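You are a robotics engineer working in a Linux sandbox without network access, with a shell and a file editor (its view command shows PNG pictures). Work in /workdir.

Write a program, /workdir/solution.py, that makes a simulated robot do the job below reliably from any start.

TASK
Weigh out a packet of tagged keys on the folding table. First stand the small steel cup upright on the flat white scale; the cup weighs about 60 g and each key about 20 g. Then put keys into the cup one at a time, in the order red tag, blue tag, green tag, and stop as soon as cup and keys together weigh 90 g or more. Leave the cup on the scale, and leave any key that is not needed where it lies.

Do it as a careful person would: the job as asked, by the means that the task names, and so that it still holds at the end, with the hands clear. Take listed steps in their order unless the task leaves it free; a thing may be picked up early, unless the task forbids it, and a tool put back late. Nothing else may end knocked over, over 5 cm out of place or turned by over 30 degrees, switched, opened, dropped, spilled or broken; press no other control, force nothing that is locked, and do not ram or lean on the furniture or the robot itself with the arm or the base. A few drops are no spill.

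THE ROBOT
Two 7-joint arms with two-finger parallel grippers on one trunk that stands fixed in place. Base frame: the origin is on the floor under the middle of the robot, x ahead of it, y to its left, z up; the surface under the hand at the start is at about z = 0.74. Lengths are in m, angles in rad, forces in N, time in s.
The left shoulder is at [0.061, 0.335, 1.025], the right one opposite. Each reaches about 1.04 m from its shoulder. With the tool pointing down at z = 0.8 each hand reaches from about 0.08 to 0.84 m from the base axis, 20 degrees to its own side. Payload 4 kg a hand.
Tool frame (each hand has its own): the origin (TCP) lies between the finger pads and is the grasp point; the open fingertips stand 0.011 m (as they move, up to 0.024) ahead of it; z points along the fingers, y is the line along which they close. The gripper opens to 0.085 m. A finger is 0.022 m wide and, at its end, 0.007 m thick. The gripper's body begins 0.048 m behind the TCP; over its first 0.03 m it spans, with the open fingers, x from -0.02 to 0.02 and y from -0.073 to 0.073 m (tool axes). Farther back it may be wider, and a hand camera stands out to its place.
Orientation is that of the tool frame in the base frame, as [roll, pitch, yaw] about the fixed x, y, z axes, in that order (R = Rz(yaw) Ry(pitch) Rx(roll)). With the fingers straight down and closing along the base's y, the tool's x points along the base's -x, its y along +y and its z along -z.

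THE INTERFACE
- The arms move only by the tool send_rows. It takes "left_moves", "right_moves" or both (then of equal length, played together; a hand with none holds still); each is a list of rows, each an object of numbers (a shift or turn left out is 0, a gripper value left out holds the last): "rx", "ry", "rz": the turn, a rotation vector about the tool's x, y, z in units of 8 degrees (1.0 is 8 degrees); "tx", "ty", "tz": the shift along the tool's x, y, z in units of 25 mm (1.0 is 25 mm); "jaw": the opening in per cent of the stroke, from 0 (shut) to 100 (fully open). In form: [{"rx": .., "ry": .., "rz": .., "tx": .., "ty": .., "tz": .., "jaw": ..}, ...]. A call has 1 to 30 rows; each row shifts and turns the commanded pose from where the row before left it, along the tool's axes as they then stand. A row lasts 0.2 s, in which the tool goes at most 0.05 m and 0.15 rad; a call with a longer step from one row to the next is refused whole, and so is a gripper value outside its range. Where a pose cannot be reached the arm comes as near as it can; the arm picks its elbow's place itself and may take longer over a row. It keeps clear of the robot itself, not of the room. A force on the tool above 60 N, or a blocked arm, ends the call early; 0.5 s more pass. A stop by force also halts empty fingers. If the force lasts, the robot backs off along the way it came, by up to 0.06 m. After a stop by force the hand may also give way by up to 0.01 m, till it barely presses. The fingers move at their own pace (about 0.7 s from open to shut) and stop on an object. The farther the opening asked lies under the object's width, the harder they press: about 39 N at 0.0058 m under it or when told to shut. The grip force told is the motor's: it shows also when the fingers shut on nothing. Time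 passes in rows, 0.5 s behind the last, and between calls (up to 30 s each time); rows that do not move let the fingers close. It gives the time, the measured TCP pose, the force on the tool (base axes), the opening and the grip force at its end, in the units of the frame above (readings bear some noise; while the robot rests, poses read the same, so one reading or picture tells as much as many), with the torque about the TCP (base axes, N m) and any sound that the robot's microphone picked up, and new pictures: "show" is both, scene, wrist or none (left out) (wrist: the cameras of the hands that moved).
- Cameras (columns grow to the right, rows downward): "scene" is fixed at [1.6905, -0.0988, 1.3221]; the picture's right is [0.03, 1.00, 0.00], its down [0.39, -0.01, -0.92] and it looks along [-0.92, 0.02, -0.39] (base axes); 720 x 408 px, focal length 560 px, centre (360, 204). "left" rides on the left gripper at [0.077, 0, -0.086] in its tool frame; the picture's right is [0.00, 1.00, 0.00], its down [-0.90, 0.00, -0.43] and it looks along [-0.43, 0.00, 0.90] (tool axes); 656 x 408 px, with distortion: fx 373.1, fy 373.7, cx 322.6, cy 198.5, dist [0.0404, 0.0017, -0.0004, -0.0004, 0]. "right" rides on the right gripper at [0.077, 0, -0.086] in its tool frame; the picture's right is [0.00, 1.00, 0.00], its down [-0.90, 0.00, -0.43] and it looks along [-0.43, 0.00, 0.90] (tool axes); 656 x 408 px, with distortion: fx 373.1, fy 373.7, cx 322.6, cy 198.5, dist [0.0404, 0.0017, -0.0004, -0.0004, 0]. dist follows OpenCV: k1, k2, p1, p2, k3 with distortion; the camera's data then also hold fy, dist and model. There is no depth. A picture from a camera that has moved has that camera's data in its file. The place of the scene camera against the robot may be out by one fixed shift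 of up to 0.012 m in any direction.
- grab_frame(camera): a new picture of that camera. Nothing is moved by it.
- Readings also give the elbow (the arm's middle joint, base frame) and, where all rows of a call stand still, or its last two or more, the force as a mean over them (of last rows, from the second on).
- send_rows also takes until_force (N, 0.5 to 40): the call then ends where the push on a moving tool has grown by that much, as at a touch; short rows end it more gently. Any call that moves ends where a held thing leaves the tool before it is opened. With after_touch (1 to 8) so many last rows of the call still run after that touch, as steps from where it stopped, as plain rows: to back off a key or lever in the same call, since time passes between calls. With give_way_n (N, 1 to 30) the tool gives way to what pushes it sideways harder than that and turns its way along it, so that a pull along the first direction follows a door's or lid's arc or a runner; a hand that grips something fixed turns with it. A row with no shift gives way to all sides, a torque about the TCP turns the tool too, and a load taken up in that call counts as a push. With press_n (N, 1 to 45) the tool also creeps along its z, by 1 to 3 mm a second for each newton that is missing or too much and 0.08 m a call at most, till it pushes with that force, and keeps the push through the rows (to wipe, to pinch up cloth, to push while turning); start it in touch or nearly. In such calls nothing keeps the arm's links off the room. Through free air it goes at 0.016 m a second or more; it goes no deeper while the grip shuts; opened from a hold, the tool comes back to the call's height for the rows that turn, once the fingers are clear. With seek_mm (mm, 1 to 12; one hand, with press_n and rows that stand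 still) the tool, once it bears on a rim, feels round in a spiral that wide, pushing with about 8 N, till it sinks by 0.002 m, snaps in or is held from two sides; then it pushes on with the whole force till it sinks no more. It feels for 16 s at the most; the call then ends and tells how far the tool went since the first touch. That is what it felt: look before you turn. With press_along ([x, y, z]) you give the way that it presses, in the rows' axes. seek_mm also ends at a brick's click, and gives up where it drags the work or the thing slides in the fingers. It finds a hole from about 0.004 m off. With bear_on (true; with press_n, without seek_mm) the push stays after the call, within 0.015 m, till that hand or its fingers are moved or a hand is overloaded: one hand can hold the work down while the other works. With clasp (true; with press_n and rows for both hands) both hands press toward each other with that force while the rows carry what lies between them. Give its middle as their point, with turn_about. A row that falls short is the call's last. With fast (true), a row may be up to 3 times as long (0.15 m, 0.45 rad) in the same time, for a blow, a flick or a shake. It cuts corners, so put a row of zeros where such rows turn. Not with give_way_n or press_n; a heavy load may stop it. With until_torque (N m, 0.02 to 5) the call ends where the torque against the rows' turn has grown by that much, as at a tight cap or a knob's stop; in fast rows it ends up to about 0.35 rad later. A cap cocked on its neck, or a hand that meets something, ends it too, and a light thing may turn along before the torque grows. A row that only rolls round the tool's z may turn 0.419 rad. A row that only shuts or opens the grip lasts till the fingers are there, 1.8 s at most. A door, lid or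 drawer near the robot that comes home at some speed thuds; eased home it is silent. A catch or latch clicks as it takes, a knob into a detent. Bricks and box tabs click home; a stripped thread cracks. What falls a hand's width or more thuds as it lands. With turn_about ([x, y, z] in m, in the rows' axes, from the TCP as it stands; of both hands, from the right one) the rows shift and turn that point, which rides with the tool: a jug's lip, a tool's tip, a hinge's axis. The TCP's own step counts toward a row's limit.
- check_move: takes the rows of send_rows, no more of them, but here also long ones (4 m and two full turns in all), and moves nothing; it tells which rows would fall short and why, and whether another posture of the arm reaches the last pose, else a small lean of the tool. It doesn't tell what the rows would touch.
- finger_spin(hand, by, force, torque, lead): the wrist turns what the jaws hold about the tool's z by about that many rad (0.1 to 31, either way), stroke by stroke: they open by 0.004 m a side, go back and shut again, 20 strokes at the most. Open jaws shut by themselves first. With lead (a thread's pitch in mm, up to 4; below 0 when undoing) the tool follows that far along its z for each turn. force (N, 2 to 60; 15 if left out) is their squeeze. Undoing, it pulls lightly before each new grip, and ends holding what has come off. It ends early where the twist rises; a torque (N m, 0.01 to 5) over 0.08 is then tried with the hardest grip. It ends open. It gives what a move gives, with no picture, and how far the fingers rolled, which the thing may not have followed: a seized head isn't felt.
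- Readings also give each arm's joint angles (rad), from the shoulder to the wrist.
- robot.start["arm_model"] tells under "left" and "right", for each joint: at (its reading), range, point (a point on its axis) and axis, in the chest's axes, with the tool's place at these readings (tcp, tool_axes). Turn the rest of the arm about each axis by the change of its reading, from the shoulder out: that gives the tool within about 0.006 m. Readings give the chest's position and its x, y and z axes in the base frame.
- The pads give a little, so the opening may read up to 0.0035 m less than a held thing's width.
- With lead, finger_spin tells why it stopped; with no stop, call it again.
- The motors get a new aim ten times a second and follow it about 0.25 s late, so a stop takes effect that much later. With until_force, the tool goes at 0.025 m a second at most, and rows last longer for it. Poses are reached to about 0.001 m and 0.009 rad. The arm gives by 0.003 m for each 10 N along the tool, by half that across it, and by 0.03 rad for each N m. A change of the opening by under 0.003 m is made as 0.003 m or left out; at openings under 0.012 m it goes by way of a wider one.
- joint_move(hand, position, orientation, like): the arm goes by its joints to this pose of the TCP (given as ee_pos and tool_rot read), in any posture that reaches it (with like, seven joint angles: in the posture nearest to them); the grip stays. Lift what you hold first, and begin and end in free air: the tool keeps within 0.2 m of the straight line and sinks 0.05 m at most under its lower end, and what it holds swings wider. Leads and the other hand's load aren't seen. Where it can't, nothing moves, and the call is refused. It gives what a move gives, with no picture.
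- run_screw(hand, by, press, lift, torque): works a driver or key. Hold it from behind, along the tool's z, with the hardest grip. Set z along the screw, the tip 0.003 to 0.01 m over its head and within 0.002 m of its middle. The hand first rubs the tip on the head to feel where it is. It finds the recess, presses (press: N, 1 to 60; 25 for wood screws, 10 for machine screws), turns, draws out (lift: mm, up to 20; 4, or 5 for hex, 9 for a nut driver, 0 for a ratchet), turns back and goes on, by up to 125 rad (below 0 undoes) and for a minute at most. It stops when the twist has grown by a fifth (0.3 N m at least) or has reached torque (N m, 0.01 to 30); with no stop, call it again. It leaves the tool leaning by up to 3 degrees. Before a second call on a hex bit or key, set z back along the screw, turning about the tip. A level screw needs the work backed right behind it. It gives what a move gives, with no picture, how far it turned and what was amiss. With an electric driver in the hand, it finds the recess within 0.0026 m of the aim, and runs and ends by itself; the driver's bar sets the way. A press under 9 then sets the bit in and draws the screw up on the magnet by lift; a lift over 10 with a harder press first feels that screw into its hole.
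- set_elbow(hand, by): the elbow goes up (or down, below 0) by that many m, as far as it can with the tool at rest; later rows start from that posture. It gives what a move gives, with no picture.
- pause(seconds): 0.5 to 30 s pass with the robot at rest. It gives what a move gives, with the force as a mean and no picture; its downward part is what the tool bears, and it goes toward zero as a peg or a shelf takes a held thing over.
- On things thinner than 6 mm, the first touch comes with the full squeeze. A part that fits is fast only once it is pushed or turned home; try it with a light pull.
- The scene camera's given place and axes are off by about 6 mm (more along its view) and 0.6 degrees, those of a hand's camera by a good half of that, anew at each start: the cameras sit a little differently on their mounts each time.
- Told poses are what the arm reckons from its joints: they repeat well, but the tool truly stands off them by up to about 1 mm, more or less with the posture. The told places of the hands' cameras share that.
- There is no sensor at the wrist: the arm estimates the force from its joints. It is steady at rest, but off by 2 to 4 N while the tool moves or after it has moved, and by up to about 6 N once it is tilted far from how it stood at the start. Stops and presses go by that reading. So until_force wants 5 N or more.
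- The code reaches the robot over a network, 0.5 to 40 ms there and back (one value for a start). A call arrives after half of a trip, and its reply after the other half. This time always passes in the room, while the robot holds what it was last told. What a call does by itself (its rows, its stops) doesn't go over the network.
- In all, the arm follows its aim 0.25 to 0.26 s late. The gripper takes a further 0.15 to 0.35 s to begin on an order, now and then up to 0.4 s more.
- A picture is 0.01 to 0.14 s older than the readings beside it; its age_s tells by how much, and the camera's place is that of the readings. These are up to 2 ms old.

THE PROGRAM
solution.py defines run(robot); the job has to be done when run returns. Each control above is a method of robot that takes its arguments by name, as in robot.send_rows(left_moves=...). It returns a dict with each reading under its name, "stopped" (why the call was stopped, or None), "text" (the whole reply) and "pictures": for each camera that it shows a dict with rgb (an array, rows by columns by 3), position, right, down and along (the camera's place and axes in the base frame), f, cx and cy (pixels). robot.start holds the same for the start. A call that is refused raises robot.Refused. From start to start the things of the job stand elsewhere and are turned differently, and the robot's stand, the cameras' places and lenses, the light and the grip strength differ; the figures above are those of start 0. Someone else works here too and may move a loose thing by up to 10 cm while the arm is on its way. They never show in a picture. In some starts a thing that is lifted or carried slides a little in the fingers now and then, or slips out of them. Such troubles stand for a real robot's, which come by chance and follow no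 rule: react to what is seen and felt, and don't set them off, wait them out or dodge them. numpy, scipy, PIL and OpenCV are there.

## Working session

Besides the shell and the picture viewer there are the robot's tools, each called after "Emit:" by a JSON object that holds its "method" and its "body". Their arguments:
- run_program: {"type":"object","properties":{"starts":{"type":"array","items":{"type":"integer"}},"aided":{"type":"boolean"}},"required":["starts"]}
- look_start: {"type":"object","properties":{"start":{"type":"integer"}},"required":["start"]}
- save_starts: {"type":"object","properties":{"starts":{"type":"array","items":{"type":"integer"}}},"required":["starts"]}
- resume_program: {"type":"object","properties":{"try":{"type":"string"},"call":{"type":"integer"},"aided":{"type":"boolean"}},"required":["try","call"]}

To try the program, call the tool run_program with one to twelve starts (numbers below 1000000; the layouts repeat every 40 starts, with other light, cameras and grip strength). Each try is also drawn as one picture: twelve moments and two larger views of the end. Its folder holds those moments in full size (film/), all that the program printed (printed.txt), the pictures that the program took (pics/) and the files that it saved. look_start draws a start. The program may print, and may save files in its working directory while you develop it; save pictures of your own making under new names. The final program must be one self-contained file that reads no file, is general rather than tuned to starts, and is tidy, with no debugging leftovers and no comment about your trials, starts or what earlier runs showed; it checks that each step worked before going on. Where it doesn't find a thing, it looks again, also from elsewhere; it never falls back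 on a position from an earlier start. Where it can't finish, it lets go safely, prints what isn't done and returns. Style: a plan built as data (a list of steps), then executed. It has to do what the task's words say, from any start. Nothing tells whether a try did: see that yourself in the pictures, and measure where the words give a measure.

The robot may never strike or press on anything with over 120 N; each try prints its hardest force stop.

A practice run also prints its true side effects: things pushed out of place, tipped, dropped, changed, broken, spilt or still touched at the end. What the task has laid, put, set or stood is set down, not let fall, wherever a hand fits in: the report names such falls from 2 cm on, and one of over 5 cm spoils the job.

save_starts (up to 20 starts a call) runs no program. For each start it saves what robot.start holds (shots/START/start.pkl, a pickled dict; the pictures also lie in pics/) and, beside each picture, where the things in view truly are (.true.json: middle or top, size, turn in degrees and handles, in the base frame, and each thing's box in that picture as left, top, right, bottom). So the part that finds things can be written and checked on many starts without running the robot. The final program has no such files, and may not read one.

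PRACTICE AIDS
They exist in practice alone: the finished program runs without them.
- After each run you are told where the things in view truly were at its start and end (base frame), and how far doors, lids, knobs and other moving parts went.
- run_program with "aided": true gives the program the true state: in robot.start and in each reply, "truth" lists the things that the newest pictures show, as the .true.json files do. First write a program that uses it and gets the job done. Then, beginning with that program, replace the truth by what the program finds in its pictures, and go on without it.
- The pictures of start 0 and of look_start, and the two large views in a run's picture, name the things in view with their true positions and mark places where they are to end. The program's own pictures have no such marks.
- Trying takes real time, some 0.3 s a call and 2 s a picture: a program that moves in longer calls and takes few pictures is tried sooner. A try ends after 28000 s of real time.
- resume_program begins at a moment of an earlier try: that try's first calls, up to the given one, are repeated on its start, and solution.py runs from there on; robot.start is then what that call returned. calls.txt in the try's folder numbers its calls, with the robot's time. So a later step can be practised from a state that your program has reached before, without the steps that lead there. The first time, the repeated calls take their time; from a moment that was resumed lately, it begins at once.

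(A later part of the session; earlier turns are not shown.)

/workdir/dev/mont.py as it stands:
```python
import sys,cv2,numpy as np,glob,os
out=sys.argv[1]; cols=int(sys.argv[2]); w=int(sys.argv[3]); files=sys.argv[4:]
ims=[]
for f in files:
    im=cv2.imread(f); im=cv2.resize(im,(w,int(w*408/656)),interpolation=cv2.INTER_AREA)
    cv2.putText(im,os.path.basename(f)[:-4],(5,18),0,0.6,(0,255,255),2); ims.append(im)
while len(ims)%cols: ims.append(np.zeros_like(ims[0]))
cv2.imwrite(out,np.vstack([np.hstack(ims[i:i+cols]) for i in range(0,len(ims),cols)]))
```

Emit:
{"method": "run_program", "body": {"starts": [224,225,226,227,228,229,230,231,232,233,234,235]}}

```text
start 224: the program ran to its end; ended at 182 s after 109 calls; force stops 0; side effects: none; picture: runs/021_start224/film.png
truly, at the start (base frame, m): steel cup middle [0.85, -0.3, 0.787], turned -90.0 degrees; packing scale pan top [0.888, -0.07, 0.758], turned -90.0 degrees; house key with tag middle [0.71, -0.07, 0.744], turned -153.0 degrees; house key with tag middle [0.665, 0.094, 0.744], turned -106.0 degrees; white kettle lid middle [0.653, -0.37, 0.963], turned to -0.0 degrees (shut 0.0, open 82.0); white kettle middle [0.627, -0.36, 0.862], turned 160.0 degrees; white kettle switch middle [0.638, -0.261, 0.786], turned to 0.0 degrees (shut 0.0, open 14.0); house key with tag middle [0.594, -0.02, 0.744], turned -90.0 degrees; kettle base middle [0.657, -0.371, 0.759], turned 160.0 degrees
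truly, at the end (base frame, m): steel cup middle [0.888, -0.069, 0.797], turned -22.0 degrees; packing scale pan top [0.888, -0.07, 0.758], turned -90.0 degrees; house key with tag middle [0.892, -0.072, 0.806], turned -114.0 degrees; house key with tag middle [0.886, -0.069, 0.808], turned -114.0 degrees; white kettle lid middle [0.653, -0.37, 0.963], turned to -0.0 degrees (shut 0.0, open 82.0); white kettle middle [0.627, -0.36, 0.862], turned 160.0 degrees; white kettle switch middle [0.638, -0.261, 0.786], turned to 0.0 degrees (shut 0.0, open 14.0)
truly, parts that move: white kettle lid turns from 0 (shut) to 82 (open) degrees: -0 at the start, -0 to -0 on the way, -0 at the end; white kettle switch turns from 0 (shut) to 14 (open) degrees: 0 at the start, 0 to 0 on the way, 0 at the end; packing scale tare button slides from 0 (shut) to 2 (open) mm: -0 at the start, -0 to -0 on the way, -0 at the end
The cup with 0 keys weighs 60 g.
The cup with 1 keys weighs 76 g.
The cup with 2 keys weighs 92 g.

start 225: the program ran to its end; ended at 202 s after 121 calls; force stops 0; side effects: none; picture: runs/021_start225/film.png
truly, at the start (base frame, m): steel cup middle [0.75, -0.3, 0.787], turned -90.0 degrees; packing scale pan top [0.788, -0.07, 0.758], turned -90.0 degrees; house key with tag middle [0.579, -0.091, 0.744], turned -59.0 degrees; house key with tag middle [0.654, 0.137, 0.744], turned 78.0 degrees; white kettle lid middle [0.553, -0.371, 0.963], turned to -0.0 degrees (shut 0.0, open 82.0); white kettle middle [0.527, -0.361, 0.862], turned 160.0 degrees; white kettle switch middle [0.538, -0.262, 0.786], turned to 0.0 degrees (shut 0.0, open 14.0); kettle base middle [0.557, -0.371, 0.759], turned 160.0 degrees; wicker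 tray middle [0.62, -0.365, 0.767], turned -90.0 degrees; kettle base plug middle [0.7, -0.538, 0.93], turned 180.0 degrees; kettle base cord middle [0.648, -0.499, 0.824]; packing scale tare button middle [0.684, -0.125, 0.759], slid to -0.0 (shut 0.0, open 0.002); house key with tag middle [0.494, -0.02, 0.744], turned -90.0 degrees
truly, at the end (base frame, m): steel cup middle [0.786, -0.073, 0.797], turned -31.0 degrees; packing scale pan top [0.788, -0.07, 0.758], turned -90.0 degrees; house key with tag middle [0.792, -0.076, 0.806], turned -120.0 degrees; house key with tag middle [0.786, -0.071, 0.808], turned -120.0 degrees; white kettle lid middle [0.553, -0.371, 0.963], turned to -0.0 degrees (shut 0.0, open 82.0); white kettle middle [0.527, -0.361, 0.862], turned 160.0 degrees; white kettle switch middle [0.538, -0.262, 0.786], turned to 0.0 degrees (shut 0.0, open 14.0); kettle base middle [0.557, -0.371, 0.759], turned 160.0 degrees; kettle base plug middle [0.7, -0.538, 0.93], turned 180.0 degrees; kettle base cord middle [0.648, -0.499, 0.824]; wicker tray middle [0.62, -0.365, 0.767], turned -90.0 degrees
truly, parts that move: white kettle lid turns from 0 (shut) to 82 (open) degrees: -0 at the start, -0 to -0 on the way, -0 at the end; white kettle switch turns from 0 (shut) to 14 (open) degrees: 0 at the start, 0 to 0 on the way, 0 at the end; packing scale tare button slides from 0 (shut) to 2 (open) mm: -0 at the start, -0 to -0 on the way, -0 at the end
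The cup with 0 keys weighs 60 g.
Setback in 'put the red key in the cup, if it is needed': it is no longer where it was
The cup with 1 keys weighs 76 g.
The cup with 2 keys weighs 92 g.

start 226: the program ran to its end; ended at 198 s after 120 calls; force stops 0; side effects: none; picture: runs/021_start226/film.png
truly, at the start (base frame, m): steel cup middle [0.85, -0.3, 0.787], turned -90.0 degrees; packing scale pan top [0.888, -0.07, 0.758], turned -90.0 degrees; house key with tag middle [0.617, -0.09, 0.744], turned -105.0 degrees; house key with tag middle [0.681, 0.057, 0.744], turned -47.0 degrees; white kettle lid middle [0.653, -0.371, 0.963], turned to -0.0 degrees (shut 0.0, open 82.0); house key with tag middle [0.594, -0.02, 0.744], turned -90.0 degrees; white kettle middle [0.627, -0.361, 0.862], turned 160.0 degrees; white kettle switch middle [0.638, -0.262, 0.786], turned to 0.0 degrees (shut 0.0, open 14.0); kettle base middle [0.657, -0.371, 0.759], turned 160.0 degrees
truly, at the end (base frame, m): steel cup middle [0.886, -0.069, 0.797], turned -22.0 degrees; packing scale pan top [0.888, -0.07, 0.758], turned -90.0 degrees; house key with tag middle [0.891, -0.072, 0.806], turned -113.0 degrees; house key with tag middle [0.883, -0.072, 0.808], turned -116.0 degrees; white kettle lid middle [0.653, -0.371, 0.963], turned to -0.0 degrees (shut 0.0, open 82.0); white kettle middle [0.627, -0.361, 0.862], turned 160.0 degrees; white kettle switch middle [0.638, -0.262, 0.786], turned to 0.0 degrees (shut 0.0, open 14.0)
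truly, parts that move: white kettle lid turns from 0 (shut) to 82 (open) degrees: -0 at the start, -0 to -0 on the way, -0 at the end; white kettle switch turns from 0 (shut) to 14 (open) degrees: 0 at the start, 0 to 0 on the way, 0 at the end; packing scale tare button slides from 0 (shut) to 2 (open) mm: -0 at the start, -0 to -0 on the way, -0 at the end
The cup with 0 keys weighs 60 g.
Setback in 'put the red key in the cup, if it is needed': it is no longer where it was
The cup with 1 keys weighs 76 g.
The cup with 2 keys weighs 92 g.

start 227: the program ran to its end; ended at 225 s after 130 calls; force stops 0; side effects: none; picture: runs/021_start227/film.png
truly, at the start (base frame, m): steel cup middle [0.8, -0.35, 0.787], turned -90.0 degrees; packing scale pan top [0.838, -0.12, 0.758], turned -90.0 degrees; house key with tag middle [0.63, -0.13, 0.744], turned 113.0 degrees; house key with tag middle [0.637, 0.048, 0.744], turned 68.0 degrees; white kettle lid middle [0.603, -0.421, 0.963], turned to -0.0 degrees (shut 0.0, open 82.0); white kettle middle [0.577, -0.411, 0.862], turned 160.0 degrees; white kettle switch middle [0.588, -0.312, 0.786], turned to 0.0 degrees (shut 0.0, open 14.0); kettle base middle [0.607, -0.421, 0.759], turned 160.0 degrees; wicker tray middle [0.67, -0.415, 0.767], turned -90.0 degrees; house key with tag middle [0.544, -0.07, 0.744], turned -90.0 degrees; kettle base cord middle [0.698, -0.549, 0.824]; kettle base plug middle [0.75, -0.588, 0.93], turned 180.0 degrees
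truly, at the end (base frame, m): steel cup middle [0.839, -0.118, 0.797], turned -25.0 degrees; packing scale pan top [0.838, -0.12, 0.758], turned -90.0 degrees; house key with tag middle [0.844, -0.118, 0.806], turned -115.0 degrees; house key with tag middle [0.838, -0.112, 0.809], turned -99.0 degrees; white kettle lid middle [0.603, -0.421, 0.963], turned to -0.0 degrees (shut 0.0, open 82.0); white kettle middle [0.577, -0.411, 0.862], turned 160.0 degrees; white kettle switch middle [0.588, -0.312, 0.786], turned to 0.0 degrees (shut 0.0, open 14.0); kettle base middle [0.607, -0.421, 0.759], turned 160.0 degrees
truly, parts that move: white kettle lid turns from 0 (shut) to 82 (open) degrees: -0 at the start, -0 to -0 on the way, -0 at the end; white kettle switch turns from 0 (shut) to 14 (open) degrees: 0 at the start, 0 to 0 on the way, 0 at the end; packing scale tare button slides from 0 (shut) to 2 (open) mm: -0 at the start, -0 to -0 on the way, -0 at the end
The cup with 0 keys weighs 60 g.
The cup with 1 keys weighs 76 g.
Setback in 'put the blue key in the cup, if it is needed': the right hand was stopped in row 9 (right hand): the held thing left the tool; the commanded pose is now the measured one
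The cup with 1 keys weighs 76 g.
The cup with 2 keys weighs 92 g.

start 228: the program ran to its end; ended at 215 s after 127 calls; force stops 0; side effects: none; picture: runs/021_start228/film.png
truly, at the start (base frame, m): steel cup middle [0.75, -0.3, 0.787], turned -90.0 degrees; packing scale pan top [0.788, -0.07, 0.758], turned -90.0 degrees; house key with tag middle [0.55, -0.104, 0.744], turned 175.0 degrees; house key with tag middle [0.554, 0.064, 0.744], turned 122.0 degrees; white kettle lid middle [0.553, -0.371, 0.963], turned to -0.0 degrees (shut 0.0, open 82.0); white kettle middle [0.527, -0.361, 0.862], turned 160.0 degrees; house key with tag middle [0.494, -0.02, 0.744], turned -90.0 degrees; white kettle switch middle [0.538, -0.262, 0.786], turned to 0.0 degrees (shut 0.0, open 14.0); kettle base middle [0.557, -0.371, 0.759], turned 160.0 degrees
truly, at the end (base frame, m): steel cup middle [0.787, -0.069, 0.797], turned -31.0 degrees; packing scale pan top [0.788, -0.07, 0.758], turned -90.0 degrees; house key with tag middle [0.792, -0.072, 0.806], turned -121.0 degrees; house key with tag middle [0.786, -0.067, 0.808], turned -120.0 degrees; white kettle lid middle [0.553, -0.371, 0.963], turned to -0.0 degrees (shut 0.0, open 82.0); white kettle middle [0.527, -0.361, 0.862], turned 160.0 degrees; white kettle switch middle [0.538, -0.262, 0.786], turned to 0.0 degrees (shut 0.0, open 14.0); kettle base middle [0.557, -0.371, 0.759], turned 160.0 degrees; kettle base plug middle [0.7, -0.538, 0.93], turned 180.0 degrees; kettle base cord middle [0.648, -0.499, 0.824]; wicker tray middle [0.62, -0.365, 0.767], turned -90.0 degrees
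truly, parts that move: white kettle lid turns from 0 (shut) to 82 (open) degrees: -0 at the start, -0 to -0 on the way, -0 at the end; white kettle switch turns from 0 (shut) to 14 (open) degrees: 0 at the start, 0 to 0 on the way, 0 at the end; packing scale tare button slides from 0 (shut) to 2 (open) mm: -0 at the start, -0 to -0 on the way, -0 at the end
The cup with 0 keys weighs 60 g.
The cup with 1 keys weighs 76 g.
Setback in 'put the blue key in the cup, if it is needed': the left hand was stopped in row 4 (left hand): the held thing left the tool; the commanded pose is now the measured one
The cup with 1 keys weighs 76 g.
The cup with 2 keys weighs 92 g.

start 229: the program ran to its end; ended at 240 s after 136 calls; force stops 0; side effects: none; picture: runs/021_start229/film.png
truly, at the start (base frame, m): steel cup middle [0.75, -0.35, 0.787], turned -90.0 degrees; packing scale pan top [0.788, -0.12, 0.758], turned -90.0 degrees; house key with tag middle [0.628, -0.182, 0.744], turned 0.0 degrees; house key with tag middle [0.722, 0.008, 0.744], turned 106.0 degrees; white kettle lid middle [0.553, -0.421, 0.963], turned to -0.0 degrees (shut 0.0, open 82.0); white kettle middle [0.527, -0.411, 0.862], turned 160.0 degrees; white kettle switch middle [0.538, -0.312, 0.786], turned to 0.0 degrees (shut 0.0, open 14.0); kettle base middle [0.557, -0.421, 0.759], turned 160.0 degrees; wicker tray middle [0.62, -0.415, 0.767], turned -90.0 degrees; kettle base plug middle [0.7, -0.588, 0.93], turned 180.0 degrees; kettle base cord middle [0.648, -0.549, 0.824]; house key with tag middle [0.494, -0.07, 0.744], turned -90.0 degrees; packing scale tare button middle [0.684, -0.175, 0.759], slid to -0.0 (shut 0.0, open 0.002)
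truly, at the end (base frame, m): steel cup middle [0.79, -0.12, 0.797], turned -23.0 degrees; packing scale pan top [0.788, -0.12, 0.758], turned -90.0 degrees; house key with tag middle [0.797, -0.124, 0.807], turned -117.0 degrees; house key with tag middle [0.789, -0.121, 0.808], turned -119.0 degrees; white kettle lid middle [0.553, -0.421, 0.963], turned to -0.0 degrees (shut 0.0, open 82.0); white kettle middle [0.527, -0.411, 0.862], turned 160.0 degrees; white kettle switch middle [0.538, -0.312, 0.786], turned to 0.0 degrees (shut 0.0, open 14.0); kettle base middle [0.557, -0.421, 0.759], turned 160.0 degrees
truly, parts that move: white kettle lid turns from 0 (shut) to 82 (open) degrees: -0 at the start, -0 to -0 on the way, -0 at the end; white kettle switch turns from 0 (shut) to 14 (open) degrees: 0 at the start, 0 to 0 on the way, 0 at the end; packing scale tare button slides from 0 (shut) to 2 (open) mm: -0 at the start, -0 to -0 on the way, -0 at the end
The cup with 0 keys weighs 60 g.
The cup with 1 keys weighs 76 g.
The cup with 2 keys weighs 92 g.

start 230: the program ran to its end; ended at 184 s after 107 calls; force stops 0; side effects: none; picture: runs/021_start230/film.png
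truly, at the start (base frame, m): steel cup middle [0.8, -0.3, 0.787], turned -90.0 degrees; packing scale pan top [0.838, -0.07, 0.758], turned -90.0 degrees; house key with tag middle [0.622, -0.124, 0.744], turned 113.0 degrees; house key with tag middle [0.671, 0.094, 0.744], turned 154.0 degrees; white kettle lid middle [0.603, -0.371, 0.963], turned to -0.0 degrees (shut 0.0, open 82.0); white kettle middle [0.577, -0.361, 0.862], turned 160.0 degrees; house key with tag middle [0.544, -0.02, 0.744], turned -90.0 degrees; white kettle switch middle [0.588, -0.262, 0.786], turned to 0.0 degrees (shut 0.0, open 14.0)
truly, at the end (base frame, m): steel cup middle [0.84, -0.068, 0.797], turned -25.0 degrees; packing scale pan top [0.838, -0.07, 0.758], turned -90.0 degrees; house key with tag middle [0.844, -0.07, 0.806], turned -115.0 degrees; house key with tag middle [0.838, -0.067, 0.808], turned -115.0 degrees; white kettle lid middle [0.603, -0.371, 0.963], turned to -0.0 degrees (shut 0.0, open 82.0); white kettle middle [0.577, -0.361, 0.862], turned 160.0 degrees; white kettle switch middle [0.588, -0.262, 0.786], turned to 0.0 degrees (shut 0.0, open 14.0); kettle base middle [0.607, -0.371, 0.759], turned 160.0 degrees
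truly, parts that move: white kettle lid turns from 0 (shut) to 82 (open) degrees: -0 at the start, -0 to -0 on the way, -0 at the end; white kettle switch turns from 0 (shut) to 14 (open) degrees: 0 at the start, 0 to 0 on the way, 0 at the end; packing scale tare button slides from 0 (shut) to 2 (open) mm: -0 at the start, -0 to -0 on the way, -0 at the end
The cup with 0 keys weighs 60 g.
The cup with 1 keys weighs 76 g.
The cup with 2 keys weighs 92 g.

start 231: the program ran to its end; ended at 192 s after 119 calls; force stops 0; side effects: none; picture: runs/021_start231/film.png
truly, at the start (base frame, m): steel cup middle [0.75, -0.3, 0.787], turned -90.0 degrees; packing scale pan top [0.788, -0.07, 0.758], turned -90.0 degrees; house key with tag middle [0.517, -0.13, 0.744], turned -134.0 degrees; house key with tag middle [0.585, 0.044, 0.744], turned -15.0 degrees; white kettle lid middle [0.553, -0.371, 0.963], turned to -0.0 degrees (shut 0.0, open 82.0); white kettle middle [0.527, -0.361, 0.862], turned 160.0 degrees; white kettle switch middle [0.538, -0.262, 0.786], turned to 0.0 degrees (shut 0.0, open 14.0); kettle base middle [0.557, -0.371, 0.759], turned 160.0 degrees; kettle base plug middle [0.7, -0.538, 0.93], turned 180.0 degrees; wicker tray middle [0.62, -0.365, 0.767], turned -90.0 degrees; kettle base cord middle [0.648, -0.499, 0.824]; packing scale tare button middle [0.684, -0.125, 0.759], slid to -0.0 (shut 0.0, open 0.002); house key with tag middle [0.494, -0.02, 0.744], turned -90.0 degrees
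truly, at the end (base frame, m): steel cup middle [0.791, -0.07, 0.797], turned -31.0 degrees; packing scale pan top [0.788, -0.07, 0.758], turned -90.0 degrees; house key with tag middle [0.795, -0.073, 0.806], turned -122.0 degrees; house key with tag middle [0.79, -0.068, 0.809], turned -120.0 degrees; white kettle lid middle [0.553, -0.371, 0.963], turned to -0.0 degrees (shut 0.0, open 82.0); white kettle middle [0.527, -0.361, 0.862], turned 160.0 degrees; white kettle switch middle [0.538, -0.262, 0.786], turned to 0.0 degrees (shut 0.0, open 14.0); kettle base middle [0.557, -0.371, 0.759], turned 160.0 degrees; kettle base plug middle [0.7, -0.538, 0.93], turned 180.0 degrees; kettle base cord middle [0.648, -0.499, 0.824]; wicker tray middle [0.62, -0.365, 0.767], turned -90.0 degrees
truly, parts that move: white kettle lid turns from 0 (shut) to 82 (open) degrees: -0 at the start, -0 to -0 on the way, -0 at the end; white kettle switch turns from 0 (shut) to 14 (open) degrees: 0 at the start, 0 to 0 on the way, 0 at the end; packing scale tare button slides from 0 (shut) to 2 (open) mm: -0 at the start, -0 to -0 on the way, -0 at the end
The cup with 0 keys weighs 60 g.
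Setback in 'put the red key in the cup, if it is needed': it is no longer where it was
The cup with 1 keys weighs 76 g.
The cup with 2 keys weighs 92 g.

start 232: the program ran to its end; ended at 182 s after 109 calls; force stops 0; side effects: none; picture: runs/021_start232/film.png
truly, at the start (base frame, m): steel cup middle [0.75, -0.35, 0.787], turned -90.0 degrees; packing scale pan top [0.788, -0.12, 0.758], turned -90.0 degrees; house key with tag middle [0.59, -0.087, 0.744], turned -162.0 degrees; house key with tag middle [0.655, 0.046, 0.744], turned 94.0 degrees; white kettle lid middle [0.553, -0.421, 0.963], turned to -0.0 degrees (shut 0.0, open 82.0); white kettle middle [0.527, -0.411, 0.862], turned 160.0 degrees; white kettle switch middle [0.538, -0.312, 0.786], turned to 0.0 degrees (shut 0.0, open 14.0); kettle base middle [0.557, -0.421, 0.759], turned 160.0 degrees; kettle base plug middle [0.7, -0.588, 0.93], turned 180.0 degrees; house key with tag middle [0.494, -0.07, 0.744], turned -90.0 degrees; wicker tray middle [0.62, -0.415, 0.767], turned -90.0 degrees; kettle base cord middle [0.648, -0.549, 0.824]
truly, at the end (base frame, m): steel cup middle [0.788, -0.121, 0.797], turned -24.0 degrees; packing scale pan top [0.788, -0.12, 0.758], turned -90.0 degrees; house key with tag middle [0.792, -0.123, 0.806], turned -119.0 degrees; house key with tag middle [0.786, -0.121, 0.809], turned -120.0 degrees; white kettle lid middle [0.553, -0.421, 0.963], turned to -0.0 degrees (shut 0.0, open 82.0); white kettle middle [0.527, -0.411, 0.862], turned 160.0 degrees; white kettle switch middle [0.538, -0.312, 0.786], turned to 0.0 degrees (shut 0.0, open 14.0); kettle base middle [0.557, -0.421, 0.759], turned 160.0 degrees
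truly, parts that move: white kettle lid turns from 0 (shut) to 82 (open) degrees: -0 at the start, -0 to -0 on the way, -0 at the end; white kettle switch turns from 0 (shut) to 14 (open) degrees: 0 at the start, 0 to 0 on the way, 0 at the end; packing scale tare button slides from 0 (shut) to 2 (open) mm: -0 at the start, -0 to -0 on the way, -0 at the end
The cup with 0 keys weighs 60 g.
The cup with 1 keys weighs 76 g.
The cup with 2 keys weighs 92 g.

start 233: the program ran to its end; ended at 191 s after 109 calls; force stops 0; side effects: none; picture: runs/021_start233/film.png
truly, at the start (base frame, m): steel cup middle [0.8, -0.35, 0.787], turned -90.0 degrees; packing scale pan top [0.838, -0.12, 0.758], turned -90.0 degrees; house key with tag middle [0.668, -0.118, 0.744], turned -4.0 degrees; house key with tag middle [0.658, 0.043, 0.744], turned -20.0 degrees; white kettle lid middle [0.603, -0.421, 0.963], turned to -0.0 degrees (shut 0.0, open 82.0); white kettle middle [0.577, -0.411, 0.862], turned 160.0 degrees; white kettle switch middle [0.588, -0.312, 0.786], turned to 0.0 degrees (shut 0.0, open 14.0); kettle base middle [0.607, -0.421, 0.759], turned 160.0 degrees
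truly, at the end (base frame, m): steel cup middle [0.838, -0.121, 0.797], turned -24.0 degrees; packing scale pan top [0.838, -0.12, 0.758], turned -90.0 degrees; house key with tag middle [0.843, -0.124, 0.806], turned -115.0 degrees; house key with tag middle [0.836, -0.122, 0.809], turned -116.0 degrees; white kettle lid middle [0.603, -0.421, 0.963], turned to -0.0 degrees (shut 0.0, open 82.0); white kettle middle [0.577, -0.411, 0.862], turned 160.0 degrees; white kettle switch middle [0.588, -0.312, 0.786], turned to 0.0 degrees (shut 0.0, open 14.0); kettle base middle [0.607, -0.421, 0.759], turned 160.0 degrees
truly, parts that move: white kettle lid turns from 0 (shut) to 82 (open) degrees: -0 at the start, -0 to -0 on the way, -0 at the end; white kettle switch turns from 0 (shut) to 14 (open) degrees: 0 at the start, 0 to 0 on the way, 0 at the end; packing scale tare button slides from 0 (shut) to 2 (open) mm: -0 at the start, -0 to -0 on the way, -0 at the end
The cup with 0 keys weighs 60 g.
The cup with 1 keys weighs 76 g.
The cup with 2 keys weighs 92 g.

start 234: the program ran to its end; ended at 242 s after 125 calls; force stops 0; side effects: none; picture: runs/021_start234/film.png
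truly, at the start (base frame, m): steel cup middle [0.85, -0.3, 0.787], turned -90.0 degrees; packing scale pan top [0.888, -0.07, 0.758], turned -90.0 degrees; house key with tag middle [0.691, -0.131, 0.744], turned 146.0 degrees; house key with tag middle [0.688, 0.108, 0.744], turned 172.0 degrees; white kettle lid middle [0.653, -0.37, 0.963], turned to -0.0 degrees (shut 0.0, open 82.0); white kettle middle [0.627, -0.36, 0.862], turned 160.0 degrees; white kettle switch middle [0.638, -0.261, 0.786], turned to 0.0 degrees (shut 0.0, open 14.0); kettle base middle [0.657, -0.371, 0.759], turned 160.0 degrees; house key with tag middle [0.594, -0.02, 0.744], turned -90.0 degrees; wicker tray middle [0.72, -0.365, 0.767], turned -90.0 degrees; kettle base plug middle [0.8, -0.538, 0.93], turned -180.0 degrees
truly, at the end (base frame, m): steel cup middle [0.892, -0.068, 0.797], turned -25.0 degrees; packing scale pan top [0.888, -0.07, 0.758], turned -90.0 degrees; house key with tag middle [0.896, -0.068, 0.806], turned -70.0 degrees; house key with tag middle [0.89, -0.074, 0.808], turned -86.0 degrees; white kettle lid middle [0.653, -0.37, 0.963], turned to -0.0 degrees (shut 0.0, open 82.0); white kettle middle [0.627, -0.36, 0.862], turned 160.0 degrees; white kettle switch middle [0.638, -0.261, 0.786], turned to 0.0 degrees (shut 0.0, open 14.0)
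truly, parts that move: white kettle lid turns from 0 (shut) to 82 (open) degrees: -0 at the start, -0 to -0 on the way, -0 at the end; white kettle switch turns from 0 (shut) to 14 (open) degrees: 0 at the start, 0 to 0 on the way, 0 at the end; packing scale tare button slides from 0 (shut) to 2 (open) mm: -0 at the start, -0 to -0 on the way, -0 at the end
The cup with 0 keys weighs 60 g.
The cup with 1 keys weighs 76 g.
The cup with 2 keys weighs 92 g.

start 235: the program ran to its end; ended at 245 s after 138 calls; force stops 0; side effects: none; picture: runs/021_start235/film.png
truly, at the start (base frame, m): steel cup middle [0.75, -0.3, 0.787], turned -90.0 degrees; packing scale pan top [0.788, -0.07, 0.758], turned -90.0 degrees; house key with tag middle [0.608, -0.068, 0.744], turned 14.0 degrees; house key with tag middle [0.557, 0.081, 0.744], turned 167.0 degrees; white kettle lid middle [0.553, -0.371, 0.963], turned to -0.0 degrees (shut 0.0, open 82.0); white kettle middle [0.527, -0.361, 0.862], turned 160.0 degrees; white kettle switch middle [0.538, -0.262, 0.786], turned to 0.0 degrees (shut 0.0, open 14.0); house key with tag middle [0.494, -0.02, 0.744], turned -90.0 degrees; kettle base middle [0.557, -0.371, 0.759], turned 160.0 degrees; kettle base plug middle [0.7, -0.538, 0.93], turned 180.0 degrees; wicker tray middle [0.62, -0.365, 0.767], turned -90.0 degrees; packing scale tare button middle [0.684, -0.125, 0.759], slid to -0.0 (shut 0.0, open 0.002); kettle base cord middle [0.648, -0.499, 0.824]; packing scale middle [0.77, -0.07, 0.749], turned -90.0 degrees
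truly, at the end (base frame, m): steel cup middle [0.789, -0.071, 0.797], turned -25.0 degrees; packing scale pan top [0.788, -0.07, 0.758], turned -90.0 degrees; house key with tag middle [0.793, -0.073, 0.806], turned -119.0 degrees; house key with tag middle [0.786, -0.071, 0.809], turned -120.0 degrees; white kettle lid middle [0.553, -0.371, 0.963], turned to -0.0 degrees (shut 0.0, open 82.0); white kettle middle [0.527, -0.361, 0.862], turned 160.0 degrees; white kettle switch middle [0.538, -0.262, 0.786], turned to 0.0 degrees (shut 0.0, open 14.0); kettle base middle [0.557, -0.371, 0.759], turned 160.0 degrees; kettle base plug middle [0.7, -0.538, 0.93], turned 180.0 degrees; kettle base cord middle [0.648, -0.499, 0.824]; wicker tray middle [0.62, -0.365, 0.767], turned -90.0 degrees
truly, parts that move: white kettle lid turns from 0 (shut) to 82 (open) degrees: -0 at the start, -0 to -0 on the way, -0 at the end; white kettle switch turns from 0 (shut) to 14 (open) degrees: 0 at the start, 0 to 0 on the way, 0 at the end; packing scale tare button slides from 0 (shut) to 2 (open) mm: -0 at the start, -0 to -0 on the way, -0 at the end
The cup with 0 keys weighs 60 g.
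Setback in 'put the red key in the cup, if it is needed': the left hand was stopped in row 10 (left hand): the held thing left the tool; the commanded pose is now the measured one
The cup with 0 keys weighs 60 g.
The cup with 1 keys weighs 76 g.
The cup with 2 keys weighs 92 g.
```

```bash
cd /workdir && python3 dev/mont.py view/m1.png 6 270 $(for n in $(seq 224 235); do ls runs/021_start$n/pics/*.png | tail -1; done); ls runs/021_start235/film
```

```text
00_0s.png
01_26s.png
02_37s.png
03_70s.png
04_84s.png
05_106s.png
06_119s.png
07_144s.png
08_165s.png
09_195s.png
10_217s.png
11_245s.png
```

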